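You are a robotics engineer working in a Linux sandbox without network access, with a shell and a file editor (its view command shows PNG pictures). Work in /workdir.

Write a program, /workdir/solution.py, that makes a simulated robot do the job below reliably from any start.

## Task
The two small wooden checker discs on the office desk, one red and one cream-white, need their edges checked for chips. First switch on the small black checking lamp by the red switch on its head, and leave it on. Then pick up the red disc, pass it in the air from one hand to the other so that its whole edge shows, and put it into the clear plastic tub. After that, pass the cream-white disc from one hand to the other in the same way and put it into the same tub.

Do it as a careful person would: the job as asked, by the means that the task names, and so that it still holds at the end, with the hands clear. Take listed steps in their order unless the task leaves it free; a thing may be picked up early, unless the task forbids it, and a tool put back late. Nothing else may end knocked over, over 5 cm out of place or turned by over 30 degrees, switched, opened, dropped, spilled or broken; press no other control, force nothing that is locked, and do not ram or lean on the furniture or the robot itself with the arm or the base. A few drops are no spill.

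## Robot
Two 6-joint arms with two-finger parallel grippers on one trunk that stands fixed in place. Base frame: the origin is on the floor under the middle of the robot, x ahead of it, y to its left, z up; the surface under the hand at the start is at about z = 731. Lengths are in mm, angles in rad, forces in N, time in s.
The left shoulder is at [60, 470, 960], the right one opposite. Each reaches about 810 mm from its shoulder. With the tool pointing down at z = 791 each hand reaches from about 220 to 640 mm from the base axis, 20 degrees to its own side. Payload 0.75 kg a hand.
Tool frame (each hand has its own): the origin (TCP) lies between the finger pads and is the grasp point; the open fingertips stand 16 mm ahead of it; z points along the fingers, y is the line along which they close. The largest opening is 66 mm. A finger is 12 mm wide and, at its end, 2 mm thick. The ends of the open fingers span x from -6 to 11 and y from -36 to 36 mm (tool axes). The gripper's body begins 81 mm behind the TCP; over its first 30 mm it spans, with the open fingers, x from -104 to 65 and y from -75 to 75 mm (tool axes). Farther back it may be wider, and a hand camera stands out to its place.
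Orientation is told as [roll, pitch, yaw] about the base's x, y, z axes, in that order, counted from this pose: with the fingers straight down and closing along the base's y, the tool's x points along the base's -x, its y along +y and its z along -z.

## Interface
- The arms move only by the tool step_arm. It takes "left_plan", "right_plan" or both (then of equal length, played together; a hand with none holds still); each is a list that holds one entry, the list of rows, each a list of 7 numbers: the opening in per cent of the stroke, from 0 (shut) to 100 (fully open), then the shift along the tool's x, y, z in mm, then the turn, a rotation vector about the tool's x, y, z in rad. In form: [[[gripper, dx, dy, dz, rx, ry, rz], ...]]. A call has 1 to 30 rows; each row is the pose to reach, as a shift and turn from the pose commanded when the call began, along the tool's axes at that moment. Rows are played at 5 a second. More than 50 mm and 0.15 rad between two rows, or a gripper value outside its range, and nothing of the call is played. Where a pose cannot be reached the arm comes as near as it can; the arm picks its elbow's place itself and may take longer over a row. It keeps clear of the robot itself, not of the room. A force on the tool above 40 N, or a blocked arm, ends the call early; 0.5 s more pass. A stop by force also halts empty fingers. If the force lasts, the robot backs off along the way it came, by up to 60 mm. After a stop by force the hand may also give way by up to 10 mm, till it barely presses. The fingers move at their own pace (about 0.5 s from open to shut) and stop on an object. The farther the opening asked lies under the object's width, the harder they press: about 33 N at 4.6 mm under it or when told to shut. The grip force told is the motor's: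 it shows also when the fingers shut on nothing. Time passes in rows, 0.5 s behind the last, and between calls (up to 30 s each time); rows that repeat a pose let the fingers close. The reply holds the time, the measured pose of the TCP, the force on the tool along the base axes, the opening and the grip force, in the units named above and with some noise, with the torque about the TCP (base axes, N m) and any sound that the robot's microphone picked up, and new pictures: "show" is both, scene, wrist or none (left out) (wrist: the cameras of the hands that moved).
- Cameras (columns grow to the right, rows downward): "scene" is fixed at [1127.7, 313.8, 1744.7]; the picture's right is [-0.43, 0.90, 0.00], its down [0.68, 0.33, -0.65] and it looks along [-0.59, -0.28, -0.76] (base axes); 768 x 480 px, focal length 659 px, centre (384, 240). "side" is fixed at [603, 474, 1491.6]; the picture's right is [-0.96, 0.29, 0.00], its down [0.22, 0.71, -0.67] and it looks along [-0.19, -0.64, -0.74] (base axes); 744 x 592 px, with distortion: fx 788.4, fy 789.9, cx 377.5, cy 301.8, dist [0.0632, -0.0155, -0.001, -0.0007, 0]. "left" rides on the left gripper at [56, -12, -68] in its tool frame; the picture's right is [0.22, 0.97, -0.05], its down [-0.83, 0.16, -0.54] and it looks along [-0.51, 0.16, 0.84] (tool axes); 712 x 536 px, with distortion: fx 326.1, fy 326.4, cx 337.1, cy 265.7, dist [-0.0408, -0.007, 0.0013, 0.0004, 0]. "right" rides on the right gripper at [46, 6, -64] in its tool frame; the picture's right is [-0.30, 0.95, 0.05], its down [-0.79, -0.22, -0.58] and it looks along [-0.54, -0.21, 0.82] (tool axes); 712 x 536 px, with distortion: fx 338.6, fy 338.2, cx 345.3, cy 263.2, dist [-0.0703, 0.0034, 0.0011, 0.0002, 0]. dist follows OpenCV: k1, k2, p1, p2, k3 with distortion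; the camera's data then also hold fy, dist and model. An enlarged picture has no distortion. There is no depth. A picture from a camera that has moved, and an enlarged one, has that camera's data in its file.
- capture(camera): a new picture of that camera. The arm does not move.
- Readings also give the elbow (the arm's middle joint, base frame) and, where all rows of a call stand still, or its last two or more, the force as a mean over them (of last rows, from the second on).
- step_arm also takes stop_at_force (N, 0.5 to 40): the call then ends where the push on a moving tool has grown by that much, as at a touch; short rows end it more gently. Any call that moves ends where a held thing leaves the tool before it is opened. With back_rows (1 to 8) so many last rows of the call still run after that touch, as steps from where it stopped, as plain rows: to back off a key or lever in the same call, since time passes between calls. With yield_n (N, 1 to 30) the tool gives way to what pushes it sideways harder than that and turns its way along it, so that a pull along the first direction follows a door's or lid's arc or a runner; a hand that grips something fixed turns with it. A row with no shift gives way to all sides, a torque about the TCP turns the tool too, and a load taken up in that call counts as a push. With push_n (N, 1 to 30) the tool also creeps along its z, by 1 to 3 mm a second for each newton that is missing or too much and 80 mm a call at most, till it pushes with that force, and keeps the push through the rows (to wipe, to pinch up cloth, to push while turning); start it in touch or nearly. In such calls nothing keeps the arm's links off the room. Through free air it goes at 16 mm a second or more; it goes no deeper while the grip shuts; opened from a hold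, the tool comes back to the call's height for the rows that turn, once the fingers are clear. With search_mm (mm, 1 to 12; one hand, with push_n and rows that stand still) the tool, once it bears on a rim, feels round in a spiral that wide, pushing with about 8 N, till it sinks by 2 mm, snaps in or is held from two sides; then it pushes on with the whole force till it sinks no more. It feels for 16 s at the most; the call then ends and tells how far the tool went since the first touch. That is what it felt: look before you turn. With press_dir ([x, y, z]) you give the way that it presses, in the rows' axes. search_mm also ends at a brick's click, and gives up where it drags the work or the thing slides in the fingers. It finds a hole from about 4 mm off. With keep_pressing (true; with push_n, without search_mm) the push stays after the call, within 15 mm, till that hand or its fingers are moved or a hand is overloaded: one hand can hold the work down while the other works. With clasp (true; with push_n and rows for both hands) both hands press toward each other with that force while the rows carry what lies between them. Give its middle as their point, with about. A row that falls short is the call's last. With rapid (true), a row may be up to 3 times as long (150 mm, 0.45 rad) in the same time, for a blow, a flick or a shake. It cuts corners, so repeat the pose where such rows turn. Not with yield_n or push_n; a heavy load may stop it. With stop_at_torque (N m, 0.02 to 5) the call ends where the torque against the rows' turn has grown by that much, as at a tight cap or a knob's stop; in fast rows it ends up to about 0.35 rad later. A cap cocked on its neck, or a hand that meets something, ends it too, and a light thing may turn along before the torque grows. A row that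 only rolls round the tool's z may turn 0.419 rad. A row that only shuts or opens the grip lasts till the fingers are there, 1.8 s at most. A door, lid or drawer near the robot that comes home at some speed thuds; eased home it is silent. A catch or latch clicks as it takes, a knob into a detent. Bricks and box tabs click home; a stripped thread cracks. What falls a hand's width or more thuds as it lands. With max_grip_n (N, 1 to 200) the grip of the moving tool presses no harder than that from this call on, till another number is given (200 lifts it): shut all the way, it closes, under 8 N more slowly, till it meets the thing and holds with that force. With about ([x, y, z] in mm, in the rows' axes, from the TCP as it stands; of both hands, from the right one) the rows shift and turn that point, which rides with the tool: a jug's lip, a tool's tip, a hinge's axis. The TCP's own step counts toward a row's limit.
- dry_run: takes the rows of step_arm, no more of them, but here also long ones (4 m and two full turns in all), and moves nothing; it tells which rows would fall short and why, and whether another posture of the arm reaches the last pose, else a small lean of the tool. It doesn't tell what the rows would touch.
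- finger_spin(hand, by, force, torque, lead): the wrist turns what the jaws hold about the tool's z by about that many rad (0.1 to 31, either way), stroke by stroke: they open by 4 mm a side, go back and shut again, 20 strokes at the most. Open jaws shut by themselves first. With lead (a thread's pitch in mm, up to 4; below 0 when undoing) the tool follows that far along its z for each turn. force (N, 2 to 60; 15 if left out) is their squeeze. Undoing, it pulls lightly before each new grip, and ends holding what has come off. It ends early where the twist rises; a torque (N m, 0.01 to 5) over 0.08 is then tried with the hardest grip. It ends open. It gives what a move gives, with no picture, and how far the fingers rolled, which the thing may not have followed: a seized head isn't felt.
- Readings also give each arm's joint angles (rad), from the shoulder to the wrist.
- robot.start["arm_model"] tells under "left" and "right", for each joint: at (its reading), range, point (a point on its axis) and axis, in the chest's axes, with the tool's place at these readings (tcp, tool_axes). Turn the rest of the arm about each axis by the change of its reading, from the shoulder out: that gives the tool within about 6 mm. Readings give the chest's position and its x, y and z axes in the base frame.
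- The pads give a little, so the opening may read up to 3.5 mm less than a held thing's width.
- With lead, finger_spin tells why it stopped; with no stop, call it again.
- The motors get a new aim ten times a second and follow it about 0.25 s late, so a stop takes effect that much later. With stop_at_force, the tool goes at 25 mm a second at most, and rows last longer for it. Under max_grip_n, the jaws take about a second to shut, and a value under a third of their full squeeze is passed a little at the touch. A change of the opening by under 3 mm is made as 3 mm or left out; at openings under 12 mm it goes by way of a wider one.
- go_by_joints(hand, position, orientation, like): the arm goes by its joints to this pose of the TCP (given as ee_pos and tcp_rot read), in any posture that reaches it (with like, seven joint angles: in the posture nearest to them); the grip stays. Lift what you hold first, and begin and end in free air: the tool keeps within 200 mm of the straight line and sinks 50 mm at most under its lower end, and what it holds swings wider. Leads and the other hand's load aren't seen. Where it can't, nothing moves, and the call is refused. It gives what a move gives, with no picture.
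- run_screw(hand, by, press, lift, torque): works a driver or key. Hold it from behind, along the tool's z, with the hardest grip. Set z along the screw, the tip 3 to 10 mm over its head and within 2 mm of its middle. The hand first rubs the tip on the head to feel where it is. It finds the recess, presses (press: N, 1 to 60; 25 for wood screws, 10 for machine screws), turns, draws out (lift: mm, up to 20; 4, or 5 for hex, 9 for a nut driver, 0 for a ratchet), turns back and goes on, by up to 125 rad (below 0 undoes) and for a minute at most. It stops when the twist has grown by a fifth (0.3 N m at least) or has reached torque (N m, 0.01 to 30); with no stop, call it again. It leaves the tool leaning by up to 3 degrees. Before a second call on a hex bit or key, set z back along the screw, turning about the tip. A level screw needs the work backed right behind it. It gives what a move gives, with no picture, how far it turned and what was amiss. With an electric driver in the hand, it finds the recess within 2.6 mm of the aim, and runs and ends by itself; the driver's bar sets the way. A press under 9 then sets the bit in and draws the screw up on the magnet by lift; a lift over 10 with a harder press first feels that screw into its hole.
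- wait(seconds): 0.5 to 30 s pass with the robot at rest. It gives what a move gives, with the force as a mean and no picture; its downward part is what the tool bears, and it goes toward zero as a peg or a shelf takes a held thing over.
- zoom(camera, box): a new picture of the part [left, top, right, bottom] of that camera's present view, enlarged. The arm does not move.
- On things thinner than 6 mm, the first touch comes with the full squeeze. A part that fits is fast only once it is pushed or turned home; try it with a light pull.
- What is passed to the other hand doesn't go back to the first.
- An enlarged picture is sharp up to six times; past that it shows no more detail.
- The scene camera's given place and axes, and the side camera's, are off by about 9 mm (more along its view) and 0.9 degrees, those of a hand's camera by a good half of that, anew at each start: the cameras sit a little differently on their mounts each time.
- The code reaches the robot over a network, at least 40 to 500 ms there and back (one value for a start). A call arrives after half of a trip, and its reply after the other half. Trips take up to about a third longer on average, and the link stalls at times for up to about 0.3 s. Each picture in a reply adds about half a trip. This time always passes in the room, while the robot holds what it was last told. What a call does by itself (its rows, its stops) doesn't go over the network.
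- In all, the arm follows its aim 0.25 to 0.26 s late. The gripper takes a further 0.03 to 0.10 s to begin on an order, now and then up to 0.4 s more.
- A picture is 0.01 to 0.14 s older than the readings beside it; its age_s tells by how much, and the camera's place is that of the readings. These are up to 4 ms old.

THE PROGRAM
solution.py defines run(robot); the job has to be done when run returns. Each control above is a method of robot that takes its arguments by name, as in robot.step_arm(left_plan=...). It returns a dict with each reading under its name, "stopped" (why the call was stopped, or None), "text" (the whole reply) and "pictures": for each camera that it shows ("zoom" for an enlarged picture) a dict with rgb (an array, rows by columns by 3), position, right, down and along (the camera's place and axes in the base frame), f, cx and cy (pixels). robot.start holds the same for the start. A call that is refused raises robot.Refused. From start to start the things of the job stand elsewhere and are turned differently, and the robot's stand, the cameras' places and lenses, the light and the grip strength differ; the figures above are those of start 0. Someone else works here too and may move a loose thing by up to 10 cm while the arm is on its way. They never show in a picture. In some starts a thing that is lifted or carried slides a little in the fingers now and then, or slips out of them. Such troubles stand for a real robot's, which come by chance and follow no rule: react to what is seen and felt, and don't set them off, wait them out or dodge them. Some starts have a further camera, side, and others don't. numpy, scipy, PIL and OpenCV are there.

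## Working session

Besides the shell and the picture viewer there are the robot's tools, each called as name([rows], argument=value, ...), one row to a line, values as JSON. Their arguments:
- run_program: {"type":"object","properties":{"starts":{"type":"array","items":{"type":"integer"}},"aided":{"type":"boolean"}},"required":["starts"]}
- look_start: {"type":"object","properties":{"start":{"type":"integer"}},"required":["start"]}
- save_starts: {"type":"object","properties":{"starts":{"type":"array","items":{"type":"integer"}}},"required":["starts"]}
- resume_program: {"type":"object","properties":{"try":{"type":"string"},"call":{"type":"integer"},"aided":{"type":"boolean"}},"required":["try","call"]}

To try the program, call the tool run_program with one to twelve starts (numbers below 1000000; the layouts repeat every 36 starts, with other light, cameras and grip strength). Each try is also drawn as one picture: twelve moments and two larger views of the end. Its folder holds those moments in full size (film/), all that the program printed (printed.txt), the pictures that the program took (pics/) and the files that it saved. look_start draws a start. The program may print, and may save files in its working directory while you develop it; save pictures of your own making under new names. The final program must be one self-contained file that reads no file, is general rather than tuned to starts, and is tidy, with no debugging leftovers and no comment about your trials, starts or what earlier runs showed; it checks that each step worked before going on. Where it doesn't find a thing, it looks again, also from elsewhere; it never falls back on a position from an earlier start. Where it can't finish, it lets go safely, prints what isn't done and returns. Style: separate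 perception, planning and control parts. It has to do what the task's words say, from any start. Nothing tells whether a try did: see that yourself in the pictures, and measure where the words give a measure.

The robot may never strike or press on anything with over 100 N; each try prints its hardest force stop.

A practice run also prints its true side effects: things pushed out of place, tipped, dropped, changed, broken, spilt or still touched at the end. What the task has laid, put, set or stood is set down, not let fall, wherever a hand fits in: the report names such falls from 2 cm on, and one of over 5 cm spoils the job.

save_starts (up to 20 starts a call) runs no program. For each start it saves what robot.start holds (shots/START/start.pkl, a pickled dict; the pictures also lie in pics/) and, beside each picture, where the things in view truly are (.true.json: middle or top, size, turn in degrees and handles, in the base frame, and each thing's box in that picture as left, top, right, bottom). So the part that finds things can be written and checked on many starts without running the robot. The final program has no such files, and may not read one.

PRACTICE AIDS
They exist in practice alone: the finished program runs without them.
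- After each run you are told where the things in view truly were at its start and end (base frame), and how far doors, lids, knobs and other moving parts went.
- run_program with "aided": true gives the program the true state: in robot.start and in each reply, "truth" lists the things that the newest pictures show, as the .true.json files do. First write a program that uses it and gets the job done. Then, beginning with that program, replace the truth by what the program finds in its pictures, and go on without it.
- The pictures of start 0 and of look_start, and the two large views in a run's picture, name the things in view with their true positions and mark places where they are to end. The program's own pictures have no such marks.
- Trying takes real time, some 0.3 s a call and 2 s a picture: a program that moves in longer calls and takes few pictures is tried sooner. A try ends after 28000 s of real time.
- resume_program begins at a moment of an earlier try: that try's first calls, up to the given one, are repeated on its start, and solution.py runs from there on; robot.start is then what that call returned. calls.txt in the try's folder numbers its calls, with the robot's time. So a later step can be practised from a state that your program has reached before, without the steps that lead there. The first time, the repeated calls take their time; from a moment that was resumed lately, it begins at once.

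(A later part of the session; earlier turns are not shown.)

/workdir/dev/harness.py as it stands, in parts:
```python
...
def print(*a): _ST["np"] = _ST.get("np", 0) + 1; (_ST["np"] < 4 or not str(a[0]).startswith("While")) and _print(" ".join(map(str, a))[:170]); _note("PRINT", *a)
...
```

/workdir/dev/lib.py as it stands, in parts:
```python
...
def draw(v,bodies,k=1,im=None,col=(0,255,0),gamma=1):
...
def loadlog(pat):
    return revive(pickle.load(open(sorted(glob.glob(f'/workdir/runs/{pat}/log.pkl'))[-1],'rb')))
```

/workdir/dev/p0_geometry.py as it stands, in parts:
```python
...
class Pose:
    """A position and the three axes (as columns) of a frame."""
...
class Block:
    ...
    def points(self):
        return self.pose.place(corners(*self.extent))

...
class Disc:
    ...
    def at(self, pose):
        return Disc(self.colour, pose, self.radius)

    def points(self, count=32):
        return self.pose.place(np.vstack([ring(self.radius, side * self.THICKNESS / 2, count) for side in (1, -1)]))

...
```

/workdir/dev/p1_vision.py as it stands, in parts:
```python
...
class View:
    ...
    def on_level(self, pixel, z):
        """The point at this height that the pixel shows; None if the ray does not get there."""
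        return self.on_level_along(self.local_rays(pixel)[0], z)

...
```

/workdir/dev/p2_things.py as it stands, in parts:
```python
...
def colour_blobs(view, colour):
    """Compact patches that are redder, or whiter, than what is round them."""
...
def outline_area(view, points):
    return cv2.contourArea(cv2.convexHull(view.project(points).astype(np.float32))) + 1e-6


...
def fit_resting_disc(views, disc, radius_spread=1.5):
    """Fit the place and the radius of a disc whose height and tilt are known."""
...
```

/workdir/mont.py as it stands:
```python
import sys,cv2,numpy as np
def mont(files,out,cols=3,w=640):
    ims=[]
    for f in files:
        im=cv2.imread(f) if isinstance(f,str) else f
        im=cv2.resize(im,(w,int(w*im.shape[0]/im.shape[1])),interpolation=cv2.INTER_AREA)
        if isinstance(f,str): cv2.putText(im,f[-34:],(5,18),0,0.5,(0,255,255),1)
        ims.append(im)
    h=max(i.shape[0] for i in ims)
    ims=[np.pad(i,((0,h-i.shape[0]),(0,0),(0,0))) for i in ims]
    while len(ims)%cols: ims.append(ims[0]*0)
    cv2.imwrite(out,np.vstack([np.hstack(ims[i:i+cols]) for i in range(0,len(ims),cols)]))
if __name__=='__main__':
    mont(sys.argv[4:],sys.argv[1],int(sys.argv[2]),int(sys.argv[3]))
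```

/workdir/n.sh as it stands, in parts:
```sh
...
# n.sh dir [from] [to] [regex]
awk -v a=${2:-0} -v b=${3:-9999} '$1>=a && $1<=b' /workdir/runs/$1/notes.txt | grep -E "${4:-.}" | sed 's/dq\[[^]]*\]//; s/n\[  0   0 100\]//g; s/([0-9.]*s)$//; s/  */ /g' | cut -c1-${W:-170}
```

```bash
cd /workdir && cat dev/p2_things.py | sed -n 1,135p; cat dev/lib.py; ls runs/017_start13/pics | head -40; grep -E "TRUE|desk" runs/017_start13/notes.txt | head
```

```text
# ======================================================================================
# Perception: the things of the job
# ======================================================================================

Blob = namedtuple("Blob", "pixel area")
Sighting = namedtuple("Sighting", "thing score")


def colour_blobs(view, colour):
    """Compact patches that are redder, or whiter, than what is round them."""
    rgb = cv2.GaussianBlur(view.rgb.astype(np.float32), (0, 0), 0.8)
    if colour == "red":
        image, thresholds = redness(rgb), (0.62, 0.54, 0.47, 0.41, 0.35, 0.28)
    else:
        image, thresholds = rgb[..., :2].min(axis=2), (235, 220, 200, 180, 160, 135, 110, 90)
    blobs = []
    for threshold in thresholds:
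        mask = cv2.morphologyEx((image > threshold).astype(np.uint8), cv2.MORPH_CLOSE, np.ones((3, 3)))
        for contour in cv2.findContours(mask, cv2.RETR_LIST, cv2.CHAIN_APPROX_SIMPLE)[0]:
            area = -cv2.contourArea(contour, oriented=True)
            if area < 8:
                continue
            moments = cv2.moments(cv2.convexHull(contour))
            pixel = np.array([moments["m10"], moments["m01"]]) / moments["m00"]
            if area > 0.7 * moments["m00"]:
                blobs.append(Blob(pixel, area + cv2.arcLength(contour, True) / 2))
    return blobs


def outline_area(view, points):
    return cv2.contourArea(cv2.convexHull(view.project(points).astype(np.float32))) + 1e-6


def within_reach(point):
    return point is not None and point[0] > 150 and min(
        np.linalg.norm(level(point - SHOULDER[hand])) for hand in HANDS) < 900


def distinct(sightings, spacing):
    """The best sightings first, without those that repeat a better one."""
    kept = []
    for sighting in sorted(sightings, key=lambda s: -s.score):
        if all(np.linalg.norm(sighting.thing.position - k.thing.position) > spacing for k in kept):
            kept.append(sighting)
    return kept


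def colour_share(view, disc):
    """Which share of the disc's visible part has the disc's colour."""
    points = disc.pose.place(np.vstack([ring(share * disc.radius, 0, 12) for share in (0.3, 0.55, 0.8)]))
    points = points[view.shows(points)]
    if len(points) < 6:
        return 0.0
    columns, rows = view.project(points).round().astype(int).T
    rgb = view.rgb[rows, columns].astype(float)
    if disc.colour == "red":
        return np.mean((redness(rgb) > 0.33) & (rgb[:, 1] - rgb[:, 2] < 0.3 * (rgb[:, 0] - rgb[:, 2])))
    return np.mean((rgb[:, 1] > 110) & (np.abs(rgb[:, 0] / (rgb[:, 1] + 1) - 1.04) < 0.2)
                   & (rgb[:, 2] > 0.55 * rgb[:, 1]))


def disc_sighting(views, disc, fit):
    plausible = fit.visible > 0.4 and abs(disc.radius - Disc.RADIUS) < 3
    colour = np.mean([colour_share(view, disc) for view in views])
    return Sighting(disc, plausible * fit.matched * min(1.0, colour + 0.2))


def fit_resting_disc(views, disc, radius_spread=1.5):
    """Fit the place and the radius of a disc whose height and tilt are known."""
    def resting(values):
        return Disc(disc.colour, Pose([values[0], values[1], disc.position[2]], disc.pose.axes), values[2])

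    fit = fit_outlines(views, lambda values: [resting(values).points()], [*disc.position[:2], disc.radius],
                       (10, 10, radius_spread), disc.colour, 0.08, (7, 3, 1.5))
    return disc_sighting(views, resting(fit.values), fit)


def find_discs_like(view, known, radius_spread=0.05):
    """Discs that have the known one's colour, size, height and tilt, best first."""
    seeds = []
    for blob in colour_blobs(view, known.colour):
        middle = view.on_level(blob.pixel, known.position[2])
        if within_reach(middle):
            disc = known.at(Pose(middle, known.pose.axes))
            fill = blob.area / outline_area(view, disc.points())
            if 0.4 < fill < 1.6:
                seeds.append(Sighting(disc, -abs(fill - 1)))
    sightings = [fit_resting_disc([view], seed.thing, radius_spread) for seed in distinct(seeds, 6)[:12]]
    return distinct([s for s in sightings if s.score > 0.7], 15)


def find_lying_discs(colour, view, desk_z):
    """Discs of this colour that lie flat on the desk, best first."""
    return find_discs_like(view, Disc(colour, Pose((desk_z + Disc.THICKNESS / 2) * UP)), 1.5)


def blob_crossings(views, colour):
    """Points where two views both show a patch of this colour and of about a disc's size."""
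    blobs = [colour_blobs(view, colour) for view in views]
    if len(views) != 2 or not all(blobs):
        return []
    rays = [view.local_rays([blob.pixel for blob in own]) @ view.pose.axes.T for view, own in zip(views, blobs)]
    sizes = [np.array([blob.area for blob in own]) / view.focal[0] ** 2 for view, own in zip(views, blobs)]
    baseline, cosines = views[1].pose.position - views[0].pose.position, rays[0] @ rays[1].T
    first = ((rays[0] @ baseline)[:, None] - cosines * (rays[1] @ baseline)) / (1 - cosines ** 2 + 1e-9)
    second = first * cosines - rays[1] @ baseline
    points = first[..., None] * rays[0][:, None]
    apart = np.linalg.norm(points - baseline - second[..., None] * rays[1], axis=2)
    areas = np.array([sizes[0][:, None] * first ** 2, sizes[1] * second ** 2])
    meet = (first > 50) & (apart < 6) & ((areas > 180) & (areas < 2200)).all(axis=0)
    sightings = [Sighting(Pose(views[0].pose.position + point), -gap) for point, gap in zip(points[meet], apart[meet])]
    return [sighting.thing.position for sighting in distinct(sightings, 10)]


def find_fallen_discs(views, known, desk_z, within):
    """Discs like the known one and this close to it that two views show, at any height and tilt; best first."""
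    def resting(values):
        return known.at(Pose(values[:3], turn([values[3], values[4], 0])))

    points = [point for point in blob_crossings(views, known.colour)
              if np.linalg.norm(level(point - known.position)) < within and -10 < point[2] - desk_z < 200]
    tilts = np.vstack([np.zeros(3), ring(0.8, 0, 4), ring(np.pi / 2, 0, 8)[:4]])[:, :2]
    fits = [fit_outlines(views, lambda values: [resting(values).points()], [*point, *tilt], (8, 8, 8, 0.4, 0.4),
                         known.colour, 0.08, (6, 3, 1.5)) for point in points[:8] for tilt in tilts]
    sightings = [disc_sighting(views, resting(fit.values), fit) for fit in fits]
    return distinct([s for s in sightings if s.score > 0.9], 15)


def lamp_likeness(view, lamp):
    """How well the lamp's outline parts its grey from the warm colours round it."""
    reach = 7 * view.pixels_per_mm(lamp.position)
    outlines = [Outline(view, part.points()) for part in lamp.parts]
    steps = np.concatenate([contrast(view.feature("neutral"), o.pixels, o.normals, reach) for o in outlines])
    return np.clip(steps / 0.3, -1, 1).sum() / (2 * Outline.COUNT)

import pickle,json,time,sys,os
sys.path.insert(0,'/workdir')
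from mont import mont
for f in sorted(os.listdir('/workdir/dev')):
    if f[0]=='p' and f[1].isdigit():exec(compile(open(f'/workdir/dev/{f}').read(),f,'exec'))
np.set_printoptions(precision=2,suppress=True,linewidth=200)
def rd(r,h): return Pose(r[h+'_ee_pos'],Rotation.from_euler('xyz',r[h+'_tcp_rot']).as_matrix()@POINTING_DOWN)
def load004(st):
    log=pickle.load(open(f'runs/004_start{st}/log.pkl','rb'));s=log[0][1]
    mounts={h:rd(s,h).inverse()@given_pose(s['pictures'][h]) for h in HANDS}
    V={h:[] for h in HANDS}
    for tag,r in log:
        if tag=='view':
            for h in r['pictures']:
                q=np.delete(r[h+'_joint angles'],2)
                q2=min(ideal_joints(h,rd(r,h)),key=lambda a:np.abs(a-q).sum())
                V[h].append(View(r['pictures'][h],h,q2,66))
    mid=np.mean([o['centre'] for o in s['truth'] if o['name']=='checker'],0)
    c=Calibration(mounts);fn=f'/tmp/cal{st}.pkl'
    if not os.path.exists(fn):
        c.survey([V[h][i] for h in HANDS for i in range(2,18,2)],mid);pickle.dump(([c.models[h].errors for h in HANDS],c.desk_z),open(fn,'wb'))
    e,c.desk_z=pickle.load(open(fn,'rb'))
    for h,x in zip(HANDS,e):c.models[h]=c.models[h].with_errors(x)
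    for h in HANDS:
        for v in V[h]:c.place(v)
    return s,c,V
def true_lamp(T):
    o=[o for o in T if 'switch' in o['name']][0]
    return Lamp(o['pivot'],heading(o['axis'])+np.pi/2,np.radians(o['now']))
def draw(v,bodies,k=1,im=None,col=(0,255,0),gamma=1):
    if im is None: im=cv2.resize(((v.rgb[...,::-1]/255.)**gamma*255).astype('u1'),None,fx=k,fy=k,interpolation=cv2.INTER_CUBIC)
    for b in bodies:
        p=((v.project(b)+.5)*k-.5)
        if len(b)==8:
            for i in range(8):
                for j in(1,2,4):
                    if not i&j:
                        l=(v.project(np.linspace(b[i],b[i|j],12))+.5)*k-.5
                        cv2.polylines(im,[(l*8).astype('i4')],False,col,1,cv2.LINE_AA,3)
        else: cv2.polylines(im,[cv2.convexHull((p*8).astype('i4'))],True,col,1,cv2.LINE_AA,3)
    return im
def crop(v,im,pt,mm,k=1,out=400):
    c=(v.project(np.asarray(pt))+.5)*k-.5;r=max(4,int(mm*v.pixels_per_mm(pt)*k))
    return cv2.resize(cv2.getRectSubPix(im,(min(2*r,3000),)*2,tuple(map(float,c))),(out,out),interpolation=cv2.INTER_AREA)
def revive(x):
    if isinstance(x,tuple) and len(x)==3 and isinstance(x[0],str) and x[0]=='@':
        o=object.__new__(globals()[x[1]]);o.__dict__.update(revive(x[2]))
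        if x[1]=='View':o._features={}
        if x[1]=='Tub':o=Tub(o.position,o.scale)
        if x[1]=='Lamp':o=Lamp(o.position,o.facing,o.lever_angle)
        return o
    if isinstance(x,tuple) and len(x)==3 and isinstance(x[0],str) and x[0]=='@t':
        try:return globals()[x[1]](*revive(x[2]))
        except Exception:return revive(x[2])
    if isinstance(x,(list,tuple)):return [revive(v) for v in x]
    if isinstance(x,dict):return {k:revive(v) for k,v in x.items()}
    return x
import glob
def loadlog(pat):
    return revive(pickle.load(open(sorted(glob.glob(f'/workdir/runs/{pat}/log.pkl'))[-1],'rb')))
000_left.json
000_left.png
000_right.json
000_right.png
000_scene.json
000_scene.png
000_side.json
000_side.png
006_right.json
006_right.png
009_right.json
009_right.png
011_right.json
011_right.png
014_right.json
014_right.png
019_right.json
019_right.png
023_left.json
023_left.png
025_left.json
025_left.png
028_left.json
028_left.png
030_left.json
030_left.png
033_left.json
033_left.png
036_left.json
036_left.png
038_left.json
038_left.png
042_right.json
042_right.png
045_right.json
045_right.png
060_right.json
060_right.png
063_right.json
063_right.png
  5  10.2 TRUE checker [ 298. -127.  744.]
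  5  10.2 TRUE eli tub [673. 173. 773.]
  5  10.2 TRUE checker [ 562. -206.  744.]
 26  44.5   survey #8 {'left': 470, 'right': 505} desk 737.0
```

```bash
cd /workdir && cat dev/p1_vision.py; sed -n 135,275p dev/p2_things.py
```

```text
# ======================================================================================
# Perception: pictures and outlines
# ======================================================================================

def redness(rgb):
    return (rgb[..., 0] - np.maximum(rgb[..., 1], rgb[..., 2])) / (rgb[..., 0] + 15)


def any_change(rgb):
    """Layers of which at least one falls at any edge, be it one of brightness or of hue."""
    red, green, blue = np.moveaxis(np.log(rgb + 25), -1, 0)
    layers = np.stack([blue, 3 * (red - green), 3 * (green - blue)])
    return np.concatenate([layers, -layers])


FEATURES = {
    "any": any_change,
    "red": lambda rgb: (rgb[..., 0] - 1.5 * rgb[..., 1]) / 150,
    "white": lambda rgb: np.stack([np.log(np.clip(rgb[..., 1], 50, 200) + 10), (rgb[..., 1] - rgb[..., 2]) / 50]),
    "dark": lambda rgb: -np.log(rgb[..., 0] + 15),
    "milky": lambda rgb: np.stack([np.log(rgb[..., 2] + 30), 4 * np.log((rgb[..., 1] + 20) / (rgb[..., 0] + 20))]),
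    "neutral": lambda rgb: 3 * (rgb[..., 2] - rgb[..., 0]) / (rgb[..., 2] + rgb[..., 0] + 30),
}


def given_pose(picture):
    axes = np.array([picture["right"], picture["down"], picture["along"]]).T
    return Pose(picture["position"], Rotation.from_matrix(axes).as_matrix())


class View:
    """A picture with its camera; from a hand's camera also with that arm's joints and finger gap."""

    def __init__(self, picture, hand=None, joints=None, gap=None):
        self.rgb = np.ascontiguousarray(picture["rgb"], np.uint8)
        self.pose = given_pose(picture)
        self.focal = np.array([picture["f"], picture.get("fy", picture["f"])], float)
        self.centre = np.array([picture["cx"], picture["cy"]], float) - 0.5
        self.distortion = np.array(picture.get("dist", np.zeros(5)), float)
        self.size = np.array(self.rgb.shape[1::-1])
        self.hand, self.joints, self.gap = hand, joints, gap
        self.occluders = []
        self._features = {}

    def project(self, points, pose=None):
        """Pixels of the points; those far outside the field of view land far outside the picture."""
        p = (pose or self.pose).local(points)
        depth = np.maximum(p[..., 2], 1e-3)
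        x, y = p[..., 0] / depth, p[..., 1] / depth
        k1, k2, p1, p2, k3 = self.distortion
        r2 = np.minimum(x * x + y * y, 3.5)
        radial = 1 + r2 * (k1 + r2 * (k2 + r2 * k3)) + (r2 < 3.5) * 2 * (p1 * y + p2 * x)
        bent = np.stack([x * radial + p2 * r2, y * radial + p1 * r2], axis=-1)
        return np.clip(bent * self.focal + self.centre, -1e4, 1e4)

    def local_rays(self, pixels):
        flat = ((np.asarray(pixels, float) - self.centre) / self.focal).reshape(-1, 1, 2)
        flat = cv2.undistortPointsIter(flat, np.eye(3), self.distortion, None, None, (cv2.TERM_CRITERIA_COUNT, 20, 0))
        return unit(np.c_[flat.reshape(-1, 2), np.ones(len(flat))])

    def on_level(self, pixel, z):
        """The point at this height that the pixel shows; None if the ray does not get there."""
        return self.on_level_along(self.local_rays(pixel)[0], z)

    def on_level_along(self, local_ray, z):
        ray = self.pose.axes @ local_ray
        length = (z - self.pose.position[2]) / (ray[2] + 1e-9)
        return self.pose.position + ray * length if 20 < length < 3000 else None

    def inside(self, pixels, border=3):
        return ((pixels > border) & (pixels < self.size - 1 - border)).all(axis=-1)

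    def shows(self, points, occluders=()):
        seen = self.inside(self.project(points))
        for body in [*self.occluders, *occluders]:
            seen &= ~body.hides(self.pose.position, points)
        return seen

    def pixels_per_mm(self, point):
        return self.focal[0] / max(self.pose.local(point)[2], 1.0)

    def feature(self, name):
        if name not in self._features:
            self._features[name] = FEATURES[name](cv2.GaussianBlur(self.rgb.astype(np.float32), (0, 0), 0.8))
        return self._features[name]


def sample(image, pixels):
    return map_coordinates(image, [pixels[..., 1], pixels[..., 0]], order=1, mode="nearest")


def contrast(image, pixels, normals, reach=1.5):
    """How much higher the image is just inside an outline than just outside it; of several layers, the most."""
    if image.ndim == 3:
        return np.max([contrast(layer, pixels, normals, reach) for layer in image], axis=0)
    return sample(image, pixels - reach * normals) - sample(image, pixels + reach * normals)


def find_edges(image, pixels, normals, reach):
    """The steepest fall of the image along each outward normal: its offset in pixels and its height."""
    offsets = np.arange(-reach, reach + 0.01, 0.25)
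    steps = contrast(image, pixels[:, None] + offsets[:, None] * normals[:, None], normals[:, None], 1.0)
    best = (steps * (1 - 0.3 * (offsets / reach) ** 2)).argmax(axis=1)
    return offsets[best], steps[np.arange(len(best)), best]


class Outline:
    """Even samples of the visible outline of a convex body in a view."""

    COUNT = 48

    def __init__(self, view, points, occluders=()):
        projected = view.project(points)
        hull = cv2.convexHull(projected.astype(np.float32), returnPoints=False).ravel()
        sides = projected[np.roll(hull, -1)] - projected[hull]
        lengths = np.linalg.norm(sides, axis=1) + 1e-9
        along = (np.arange(self.COUNT) + 0.5) / self.COUNT * lengths.sum()
        side = np.searchsorted(lengths.cumsum(), along)
        rest = (lengths.cumsum()[side] - along) / lengths[side]
        mix = np.zeros((self.COUNT, len(points)))
        mix[np.arange(self.COUNT), hull[side]] += rest
        mix[np.arange(self.COUNT), np.roll(hull, -1)[side]] += 1 - rest
        seen = view.shows(mix @ points, occluders) & (view.pose.local(points)[:, 2].min() > 15)
        self.view, self.mix = view, mix[seen]
        self.pixels = view.project(self.mix @ points)
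        self.normals = unit(np.c_[sides[side, 1], -sides[side, 0]])[seen]

    def lock(self, feature, reach, least):
        """Keep the samples that have an edge of at least this height within reach, and move them onto it."""
        if len(self.mix):
            offsets, heights = find_edges(self.view.feature(feature), self.pixels, self.normals, reach)
            found = (heights > least) & (np.abs(offsets) < reach)
            self.pixels = (self.pixels + offsets[:, None] * self.normals)[found]
            self.mix, self.normals = self.mix[found], self.normals[found]
        return self

    def misfit(self, points):
        return ((self.view.project(self.mix @ points) - self.pixels) * self.normals).sum(axis=1)


OutlineFit = namedtuple("OutlineFit", "values visible matched")


def fit_outlines(views, bodies, guess, spread, feature, least, reaches, occluders=()):
    """Adjust the values until the convex bodies(values) lie on the edges in the views.

    The reaches (mm) narrow the search for edges. The result also tells which share of the outlines was in view,
    and which share of that lies on an edge.
    """
    values = np.array(guess, float)
    for reach in reaches:
        outlines = [(index, Outline(view, body, occluders).lock(
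                        feature, np.clip(reach * view.pixels_per_mm(body.mean(axis=0)), 2, 30), least))
                    for view in views for index, body in enumerate(bodies(values))]

        def misfit(trial, outlines=outlines):
            placed = bodies(trial)
            return np.concatenate([outline.misfit(placed[index]) for index, outline in outlines])

        values = robust_fit(misfit, values, guess, spread, (2 + 2 * reach, 1 + reach / 2, 1))
    outlines = [(body, Outline(view, body, occluders)) for view in views for body in bodies(values)]
    visible = sum(len(outline.mix) for _, outline in outlines)
    matched = sum(len(outline.lock(feature, 1.25 + 0.5 * outline.view.pixels_per_mm(body.mean(axis=0)), least).mix)
                  for body, outline in outlines)
    return OutlineFit(values, visible / (Outline.COUNT * len(outlines)), matched / max(visible, 1))


# ======================================================================================
# Perception: calibration of the arms from their own pictures
# ======================================================================================

def finger_edges():
    """Points on the outline of the open fingers as their camera sees it, and the outline's directions there."""
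    points, directions = [], []
    for side in (1, -1):
        tip = finger_section(FULL_GAP, side, 0)
        back, belly = finger_section(FULL_GAP, side, 35)[1], finger_section(FULL_GAP, side, 50)[2]
        for start, end, count in ((tip[2], tip[0], 6), (tip[1], back, 12), (belly, tip[2], 12)):
            points += [start + share * (end - start) for share in np.linspace(0.12, 0.88, count)]
            directions += [side * unit(end - start)] * count
    return np.array(points), np.array(directions)


class FingerSighting:
    """Where a hand's camera sees its open fingers, which fixes the camera's place on the hand."""

    def __init__(self, views, model):
        self.view = views[0]
        self.points, self.directions = finger_edges()
        image = np.mean([view.feature("dark") for view in views], axis=0)

        def mount(values):
            return model.with_errors(np.r_[np.zeros(9), values]).mount

        def edge_strength(values):
            pixels, normals = self._outline(mount(values))
            return sum(np.clip(contrast(image, pixels, normals, reach), 0, 0.6).sum() for reach in (4, 10))

        steps = np.arange(-15.0, 16.0, 3.0)
        self.values = max((np.r_[shift, 0, 0, 0] for shift in itertools.product(steps, steps[1:-1], steps)),
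                          key=edge_strength)
        for reach in (14, 7, 3):
            pixels, self.normals = self._outline(mount(self.values))
            offsets, heights = find_edges(image, pixels, self.normals, reach)
            self.pixels = pixels + offsets[:, None] * self.normals
            self.found = (heights > 0.1) & self.view.inside(self.pixels)
            self.values = robust_fit(lambda values: self.misfit(mount(values)), self.values, np.zeros(6),
                                     ArmModel.SPREAD[9:], (reach, reach / 3, 1))

    def _outline(self, mount):
        pixels = self.view.project(self.points, mount)
        along = unit(self.view.project(self.points + 0.1 * self.directions, mount) - pixels)
        return pixels, np.c_[along[:, 1], -along[:, 0]]

    def misfit(self, mount):
        return ((self.view.project(self.points, mount) - self.pixels) * self.normals).sum(axis=1)[self.found]


class GrainMarks:
    """Recognisable spots of the desk's wood grain in a view, found in a plan of the desk at a pixel per mm."""

    HALF_SIDE = 300

    def __init__(self, view, middle, desk_z):
        self.view = view
        span = np.arange(-self.HALF_SIDE, self.HALF_SIDE, dtype=float)
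        x, y = np.meshgrid(middle[0] + span, middle[1] + span)
        pixels = view.project(np.dstack([x, y, np.full_like(x, desk_z)])).astype(np.float32)
        blur = max(0.7, 0.45 * view.focal[0] / max(view.pose.position[2] - desk_z, 60))
        plan = cv2.remap(cv2.GaussianBlur(view.rgb, (0, 0), blur), pixels, None, cv2.INTER_LINEAR).astype(np.float32)
        warm = ((plan[..., 0] > 1.08 * plan[..., 2]) & (plan[..., 0] > 45)).astype(np.uint8)
        mask = cv2.erode(cv2.morphologyEx(warm, cv2.MORPH_CLOSE, np.ones((5, 5))), np.ones((13, 13)))
        light = np.log(plan.sum(axis=2) + 10)
        grain = np.clip((light - cv2.GaussianBlur(light, (0, 0), 8)) * 700 + 128, 0, 255).astype(np.uint8)
        spots, self.descriptors = cv2.SIFT_create(2500, contrastThreshold=0.01, edgeThreshold=15).detectAndCompute(
            grain, mask)
        points = np.array([[*(spot.pt + middle[:2] - self.HALF_SIDE), desk_z] for spot in spots]).reshape(-1, 3)
        seen = view.shows(points)
        self.rays = unit(view.pose.local(points[seen]))
        self.descriptors = self.descriptors[seen] if len(spots) else None

    def on_desk(self, desk_z):
        rays = self.rays @ self.view.pose.axes.T
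        return self.view.pose.position[:2] + rays[:, :2] * (desk_z - self.view.pose.position[2]) / rays[:, 2:]

    def shared_with(self, other, desk_z, slack):
        """Indices (own, other's) of up to 30 spots that both views show, no more than slack apart on the desk."""
        if min(len(self.rays), len(other.rays)) < 15:
            return [], []
        pairs = np.array([(best.queryIdx, best.trainIdx)
                          for best, second in cv2.BFMatcher().knnMatch(self.descriptors, other.descriptors, k=2)
                          if best.distance < 0.8 * second.distance], int).reshape(-1, 2)
        here, there = self.on_desk(desk_z)[pairs[:, 0]], other.on_desk(desk_z)[pairs[:, 1]]
        near = np.linalg.norm(here - there, axis=1) < slack
        if near.sum() < 12:
            return [], []
        _, agree = cv2.findHomography(here[near], there[near], cv2.RANSAC, 1.5)
        pairs = pairs[near][agree.ravel() > 0]
        if len(pairs) < 12:
            return [], []
        return pairs[::len(pairs) // 30 + 1].T


class Calibration:
    """Finds both arms' errors and the desk's height by making all hand views of the wood grain agree."""

    def __init__(self, given_mounts):
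        self.models = {hand: ArmModel(hand, given_mounts[hand]) for hand in HANDS}
        self.desk_z = NOMINAL_DESK_Z
        self.fingers, self.marks, self.links = {}, [], []

    def place(self, view):
        """Give a hand view the camera's true pose and the fingers that stand in its way."""
        model = self.models[view.hand]
        view.pose = model.camera(view.joints)
        view.occluders = finger_bodies(model.tool(view.joints).shifted(-unit(view.pose.axes[:, 1])), view.gap - 1)
        return view

    def survey(self, views, middle):
        """Calibrate from views with open fingers; tells for each hand how many matched spots bear the result out."""
        for hand in HANDS:
            own = [view for view in views if view.hand == hand]
            self.fingers[hand] = FingerSighting(own, self.models[hand])
            self.models[hand] = self.models[hand].with_errors(np.r_[np.zeros(9), self.fingers[hand].values])
        self.marks = [GrainMarks(self.place(view), middle, self.desk_z) for view in views]
        for slack, widths in ((110, (40, 20, 10, 5, 3, 2, 1, 1)), (8, (3, 3, 2, 2, 1, 1))):
            self.links = []
            for first, second in itertools.combinations(range(len(views)), 2):
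                self._link(second, first, slack)
            self._solve(widths)
        return {hand: self._support(hand) for hand in HANDS}

    def bare_desk(self):
        """The middle of the stretch of bare desk that the survey saw."""
        spots = [self.marks[link[0]].view.on_level_along(np.array(link[2:5]), self.desk_z) for link in self.links]
        return np.median([spot for spot in spots if spot is not None], axis=0)

    def _link(self, first, second, slack):
        own, others = self.marks[first].shared_with(self.marks[second], self.desk_z, slack)
        self.links += [(first, second, *self.marks[first].rays[a], *self.marks[second].rays[b])
                       for a, b in zip(own, others)]

    def _link_misfit(self, links, models, desk_z):
        """By how much (about in pixels) the second view of each spot misses where the first one puts it."""
        cameras = [models[marks.view.hand].camera(marks.view.joints) for marks in self.marks]
        eyes, axes = np.array([c.position for c in cameras]), np.array([c.axes for c in cameras])
        first, second = links[:, 0].astype(int), links[:, 1].astype(int)
        rays = np.einsum("nij,nj->ni", axes[first], links[:, 2:5])
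        spots = eyes[first] + rays * ((desk_z - eyes[first, 2]) / rays[:, 2])[:, None]
        return 300 * (unit(spots - eyes[second]) - np.einsum("nij,nj->ni", axes[second], links[:, 5:8]))

    def _support(self, hand):
        links = np.array([link for link in self.links
                          if hand in (self.marks[link[0]].view.hand, self.marks[link[1]].view.hand)]).reshape(-1, 8)
        return int((np.linalg.norm(self._link_misfit(links, self.models, self.desk_z), axis=1) < 1.5).sum())

    def _solve(self, widths):
        links = np.array(self.links).reshape(-1, 8)

        def unpack(values):
            return {hand: self.models[hand].with_errors(errors)
                    for hand, errors in zip(HANDS, values[:-1].reshape(2, -1))}, values[-1]

        def misfit(values):
            models, desk_z = unpack(values)
            parts = [0.5 * self._link_misfit(links, models, desk_z).ravel()]
            for hand, sighting in self.fingers.items():
                joints = sighting.view.joints
                parts.append(sighting.misfit(models[hand].mount))
                parts.append((models[hand].tool(joints).position - ideal_tool(hand, joints).position) / 5)
            return np.concatenate(parts)

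        guess = np.r_[self.models["left"].errors, self.models["right"].errors, self.desk_z]
        prior = np.r_[np.zeros(len(guess) - 1), NOMINAL_DESK_Z]
        spread = np.r_[ArmModel.SPREAD, ArmModel.SPREAD, 10]
        models, self.desk_z = unpack(robust_fit(misfit, guess, prior, spread, widths))
        self.models.update(models)
        for marks in self.marks:
            self.place(marks.view)




def find_lamps(view, desk_z):
    """Lamps whose lever is one of the red patches in the view, best first."""
    middle = Lamp(np.zeros(3), 0).lever_points().mean(axis=0)
    levers = []
    for blob in colour_blobs(view, "red"):
        point = view.on_level(blob.pixel, desk_z + Lamp.PIVOT_HEIGHT + middle[2])
        if within_reach(point) and 70 < blob.area / view.pixels_per_mm(point) ** 2 < 700:
            levers.append(Sighting(Pose(point), float(sample(view.feature("red"), blob.pixel[None])[0])))
    sightings = []
    for lever, _ in distinct(levers, 15)[:5]:
        toward_robot = heading(-lever.position) + np.radians(np.arange(-100, 101, 4))
        lamp = max((Lamp(lever.position - about_z(facing) @ middle, facing) for facing in toward_robot),
                   key=lambda candidate: lamp_likeness(view, candidate))
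        sightings.append(Sighting(lamp, lamp_likeness(view, lamp)))
    return distinct([s for s in sightings if s.score > 0.2], 30)


def tub_likeness(view, feet, margin):
    """For tubs standing at these places: how well their outlines part something milky from its surround."""
    tub, outward = Tub(np.zeros(3)), ring(1.0, 0.0, 24)
    wall_normals = outward - UP * (tub.rim_radius - tub.foot_radius) / tub.height
    facing = ((view.pose.position - feet[:, None] - tub.foot(24)) * wall_normals).sum(axis=2) > 0
    points = feet[:, None] + np.where(facing[..., None], tub.foot(24), tub.rim(24))
    inner, outer = view.project(points - margin * outward), view.project(points + margin * outward)
    steps = contrast(view.feature("milky"), (outer + inner) / 2, (outer - inner) / 2, 1.0)
    return (np.clip(steps / 0.25, -1, 1) * view.inside(outer) * (sample(view.rgb[..., 1], inner) > 55)).mean(axis=1)


def fit_tub(views, tub, scale_spread=0.03):
    """Fit the tub's place and size to its outline and its rim."""
    def standing(values):
        return Tub([values[0], values[1], tub.position[2]], values[2])

    def bodies(values):
        return [np.vstack([standing(values).rim(), standing(values).foot()]), standing(values).rim()]

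    fit = fit_outlines(views, bodies, [*tub.position[:2], tub.scale], (10, 10, scale_spread), "milky", 0.05,
                       (8, 5, 3, 1.5))
    plausible = fit.visible > 0.35 and 0.88 < fit.values[2] < 1.17
    return Sighting(standing(fit.values), plausible * fit.matched)


def find_tubs(view, desk_z):
    """Tubs that stand on the desk, best first."""
    feet = corners(np.arange(150, 950, 8), np.arange(-1000, 1100, 8), [desk_z])
    feet = feet[view.inside(view.project(feet + 30 * UP))]
    if not len(feet):
        return []
    likeness = tub_likeness(view, feet, 7)
    seeds = distinct([Sighting(Tub(feet[i]), likeness[i]) for i in np.argsort(-likeness)[:80]], 25)
    sightings = []
    for seed in seeds[:5]:
        tub, matched = fit_tub([view], seed.thing)
        sightings.append(Sighting(tub, (matched + tub_likeness(view, tub.position[None], 3)[0]) / 2))
    return distinct([s for s in sightings if s.score > 0.5], 40)


def fit_lamp(views, lamp):
    """Fit the lamp's facing to its outline, then its place and the lever's angle to the lever's outline."""
    x, y, z = lamp.position
    facing = fit_outlines(views, lambda values: [part.points() for part in Lamp([*values[:2], z], values[2]).parts],
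                          [x, y, lamp.facing], (3, 3, 0.05), "neutral", 0.1, (12, 8, 4)).values[2]
    fits = [fit_outlines(views, lambda values: [Lamp(values[:3], facing, values[3]).lever_points()],
                         [x, y, z, angle], (5, 5, 2, 0.03), "red", 0.12, (6, 3, 1.5),
                         [Convex(lamp.pose.place(corners(*Lamp.HEAD) - [3, 0, 0]))])
            for angle in (Lamp.OFF, Lamp.ON)]
    best = max(fits, key=lambda fit: fit.matched - abs(fit.values[2] - z) / 20)
    return Sighting(Lamp(best.values[:3], facing, best.values[3]), best.matched)


def fit_held_disc(views, tool, load, occluders):
    """Fit how a disc sits between this tool's fingers, where it can slide along the pads and swivel on them."""
    feature = "red" if load.colour == "red" else "any"

    def held(values):
        return load.at(Pose(load.position + values[:3], turn(values[3:]) @ load.pose.axes))

    def bodies(values):
        return [tool.place(held(values).points())]

    def edge_strength(values):
        outlines = [Outline(view, bodies(values)[0], occluders) for view in views]
        steps = np.concatenate([contrast(o.view.feature(feature), o.pixels, o.normals, 5) for o in outlines])
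        return np.clip(steps, 0, 0.3).sum() / (len(steps) + 10)

    def refined(seed):
        fit = fit_outlines(views, bodies, seed, (2, 0.7, 2, 0.02, 0.06, 0.02), feature, 0.07, (2.5, 1.5, 1), occluders)
        change = np.linalg.norm(fit.values * [1, 1, 1, 20, 20, 20])
        return Sighting(held(fit.values), fit.matched * (fit.visible > 0.2) - change / 150)

    unmoved = refined(np.zeros(6))
    if unmoved.score > 0.92:
        return unmoved
    slides = np.arange(-12.0, 13.0, 3.0)
    seeds = sorted((np.array([x, 0, z, 0, swivel, 0]) for x, z, swivel in corners(slides, slides, (0, -0.35, 0.35))),
                   key=edge_strength)
    return max([unmoved, *map(refined, seeds[-8:])], key=lambda sighting: sighting.score)


def tint(view, colour):
    """How reddish or creamy each pixel is; a disc behind the tub's milky wall raises this by more than one."""
    red, green, blue = np.moveaxis(np.log(cv2.GaussianBlur(view.rgb.astype(np.float32), (0, 0), 1.5) + 5), -1, 0)
    return (red - green) / 0.13 if colour == "red" else (green - blue - 0.5 * (red - green)) / 0.024


def find_disc_in_tub(views, tub, disc):
    """About where this disc lies in the tub; None if it is not there."""
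    steps = np.arange(-30.0, 31.0, 3.0)
    places = corners(steps, steps, tub.floor_z + np.array([5, 11, 17, 23]))
    places = places[np.hypot(places[:, 0], places[:, 1]) < tub.foot_radius - 12] + level(tub.position)
    patch = corners(*[np.arange(-12.0, 13.0, 3.0)] * 2, (-3, 3))
    patch = patch[np.linalg.norm(patch, axis=1) < 14]
    floor = np.linspace(tub.position, tub.foot(), 9)[3:-1]
    share = np.zeros(len(places))
    for view in views:
        pixels = view.project(places[:, None] + patch)
        red, white = (sample(image, pixels) > np.median(sample(image, view.project(floor))) + 1
                      for image in (tint(view, "red"), tint(view, "white")))
        share += ((red if disc.colour == "red" else white & ~red) & view.inside(pixels)).mean(axis=1) / len(views)
    if share.max() < 0.3:
        return None
    middle = places[share > 0.97 * share.max()].mean(axis=0)
    return disc.at(Pose(level(middle) + (tub.floor_z + Disc.THICKNESS / 2) * UP))


def glow(view):
    """How many pixels show the violet light of the lamp."""
    red, green, blue = np.moveaxis(view.rgb.astype(float), -1, 0)
    return int(((blue > 90) & (blue > 1.7 * green) & (blue > 1.2 * red)).sum())


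def agreed(sightings, spacing):
    """Merge sightings of the same thing from several views; their scores add up."""
    def total(best):
        return sum(s.score for s in sightings if np.linalg.norm(s.thing.position - best.thing.position) <= spacing)

    return distinct([Sighting(best.thing, total(best)) for best in distinct(sightings, spacing)], spacing)
```

```bash
cd /workdir && cat > /tmp/a.py <<'E'
exec(open('dev/lib.py').read())
L=loadlog('017_start13')
n,c,a,k,r,T=L[49]; print(n,c)
v,known=a
im=draw(v,[known.points()])
cv2.imwrite('/tmp/a.png',im)
for b in colour_blobs(v,'red'):
    m=v.on_level(b.pixel,known.position[2])
    if m is not None and b.area>200: print(b,m,b.area/outline_area(v,known.at(Pose(m)).points()))
print(fit_resting_disc([v],known,0.05)[1],fit_resting_disc([v],known,0.05)[0].position)
E
python3 /tmp/a.py
```

```text
find_discs_like 51
Blob(pixel=array([351.04, 174.34]), area=357.3847759962082) [ 287.48 -134.99  741.51] 0.1003028058274414
Blob(pixel=array([381.42, 296.68]), area=245.65685415267944) [330.74  84.62 741.51] 0.843152783920914
Blob(pixel=array([425.68, 283.7 ]), area=542.5918826460838) [274.18  90.   741.51] 1.7534603203259786
Blob(pixel=array([475.14, 189.99]), area=29997.38181054592) [227.04 -81.41 741.51] 15.834584076467285
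0.2215277777777778 [ 294.41 -123.05  741.51]
```

View /tmp/a.png

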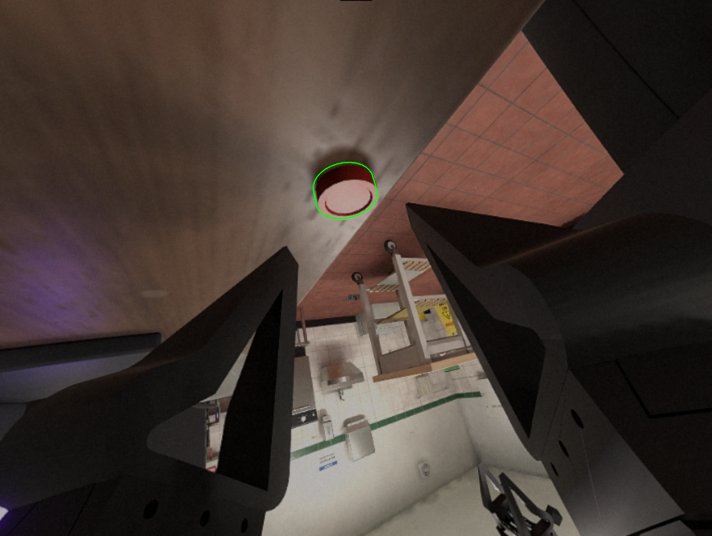

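```bash
cd /workdir && for s in 15 16 17; do echo == $s; grep -B3 -A1 '!! ' runs/017_start$s/notes.txt | sed 's/n\[  0   0 100\]//g; s/([0-9.]*s)$//; s/  */ /g' | grep -v TRUE | cut -c1-190 | sed -n 7,32p; done
```

```text
== 15
111 246.9 #70 fit_tub 1.00 tub [707.4 207.7 729.2] s1.014 
112 248.2 !! stopped in row 3 (left hand): the force on the tool passed its limit at 40 N (the readings are from after the stop); the commanded pose is now the measured one | 
114 250.5 follow left miss 1.1 d[-0.3 0.9 -0.6] dq[-1.3 -4. 9.4 1. -4.7 -0.2] tip[729.3 210.7 100.6] F[-30 12 3]
115 253.8 follow left miss 1.6 d[-1.4 -0.5 -0.3] dq[ 0.7 -6.8 14.1 2.7 -5.8 3.8] tip[707.2 215.8 37.7] F[-19 9 4]
116 256.0 set_opening left 17.0 -> 16.8
117 259.2 !! stopped in row 11 (left hand): the force on the tool passed its limit at 40 N (the readings are from after the stop); the commanded pose is now the measured one | 
119 261.7 follow left miss 3.5 d[-1.4 0.2 -3.2] dq[ 2.2 11.2 -17. -6.2 19.3 5.3] tip[725.2 211.2 91.7] F[-19 8 3]
== 16
 89 219.6 set_opening left 17.0 -> 17.7
 90 222.7 !! stopped in row 10 (left hand): the force on the tool passed its limit at 40 N (the readings are from after the stop); the commanded pose is now the measured one | 
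 92 225.4 follow left miss 2.3 d[ 0.5 -0.2 2.2] dq[ 0.3 1.7 -10.4 -1.3 7.6 3. ] tip[728.8 238.2 105.8] F[-32 12 1]
--
124 317.1 #75 fit_held_disc 1.00 white [ 2.3 -0.1 15.3] r15.9 n[ -1 100 -1] 
124 317.1 #76 fit_tub 1.00 tub [719.8 237.2 728.6] s1.019 
125 319.1 !! stopped in row 4 (left hand): the force on the tool passed its limit at 40 N (the readings are from after the stop); the commanded pose is now the measured one | 
127 321.8 follow left miss 3.3 d[-0.4 0.7 -3.1] dq[ 0.8 -2.5 15.8 -7.5 -13.4 5.8] tip[734.8 237.4 93.1] F[12 -5 -2]
128 325.2 follow left miss 2.0 d[-1.6 0.2 -1.3] dq[ 0. 0.3 0.7 2.2 7. -2.7] tip[716.4 242.6 36.5] F[-15 5 4]
129 327.1 set_opening left 17.0 -> 17.7
130 328.5 !! stopped in row 3 (left hand): the force on the tool passed its limit at 40 N (the readings are from after the stop); the commanded pose is now the measured one | 
132 333.2 follow left miss 0.4 d[ 0.3 0.2 -0.2] dq[ -0.1 6.4 -13.1 -1.4 9.2 0.9] tip[733.2 237.7 91.2] F[ 0 1 -7]
== 17
 90 191.4 > trace red
 90 191.4 > look_into_tub left
 90 191.4 > _look left
 91 192.4 !! stopped in row 2 (left hand): the force on the tool passed its limit at 40 N (the readings are from after the stop); the commanded pose is now the measured one | 
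 94 205.0 follow left miss 2.7 d[-1.4 0.2 2.2] dq[ 0.3 -5.8 3.3 0. 4.5 -3.4] tip[608.4 311.9 189.7] F[34 -7 3]
--
128 285.6 > trace white
128 285.6 > look_into_tub left
128 285.6 > _look left
129 286.6 !! stopped in row 2 (left hand): the force on the tool passed its limit at 40 N (the readings are from after the stop); the commanded pose is now the measured one | 
131 291.0 follow left miss 2.6 d[-0.4 1. 2.3] dq[-0.8 -2.9 -2.6 -2.2 6.4 -0.2] tip[609.3 312.5 189.8] F[33 -6 3]
```

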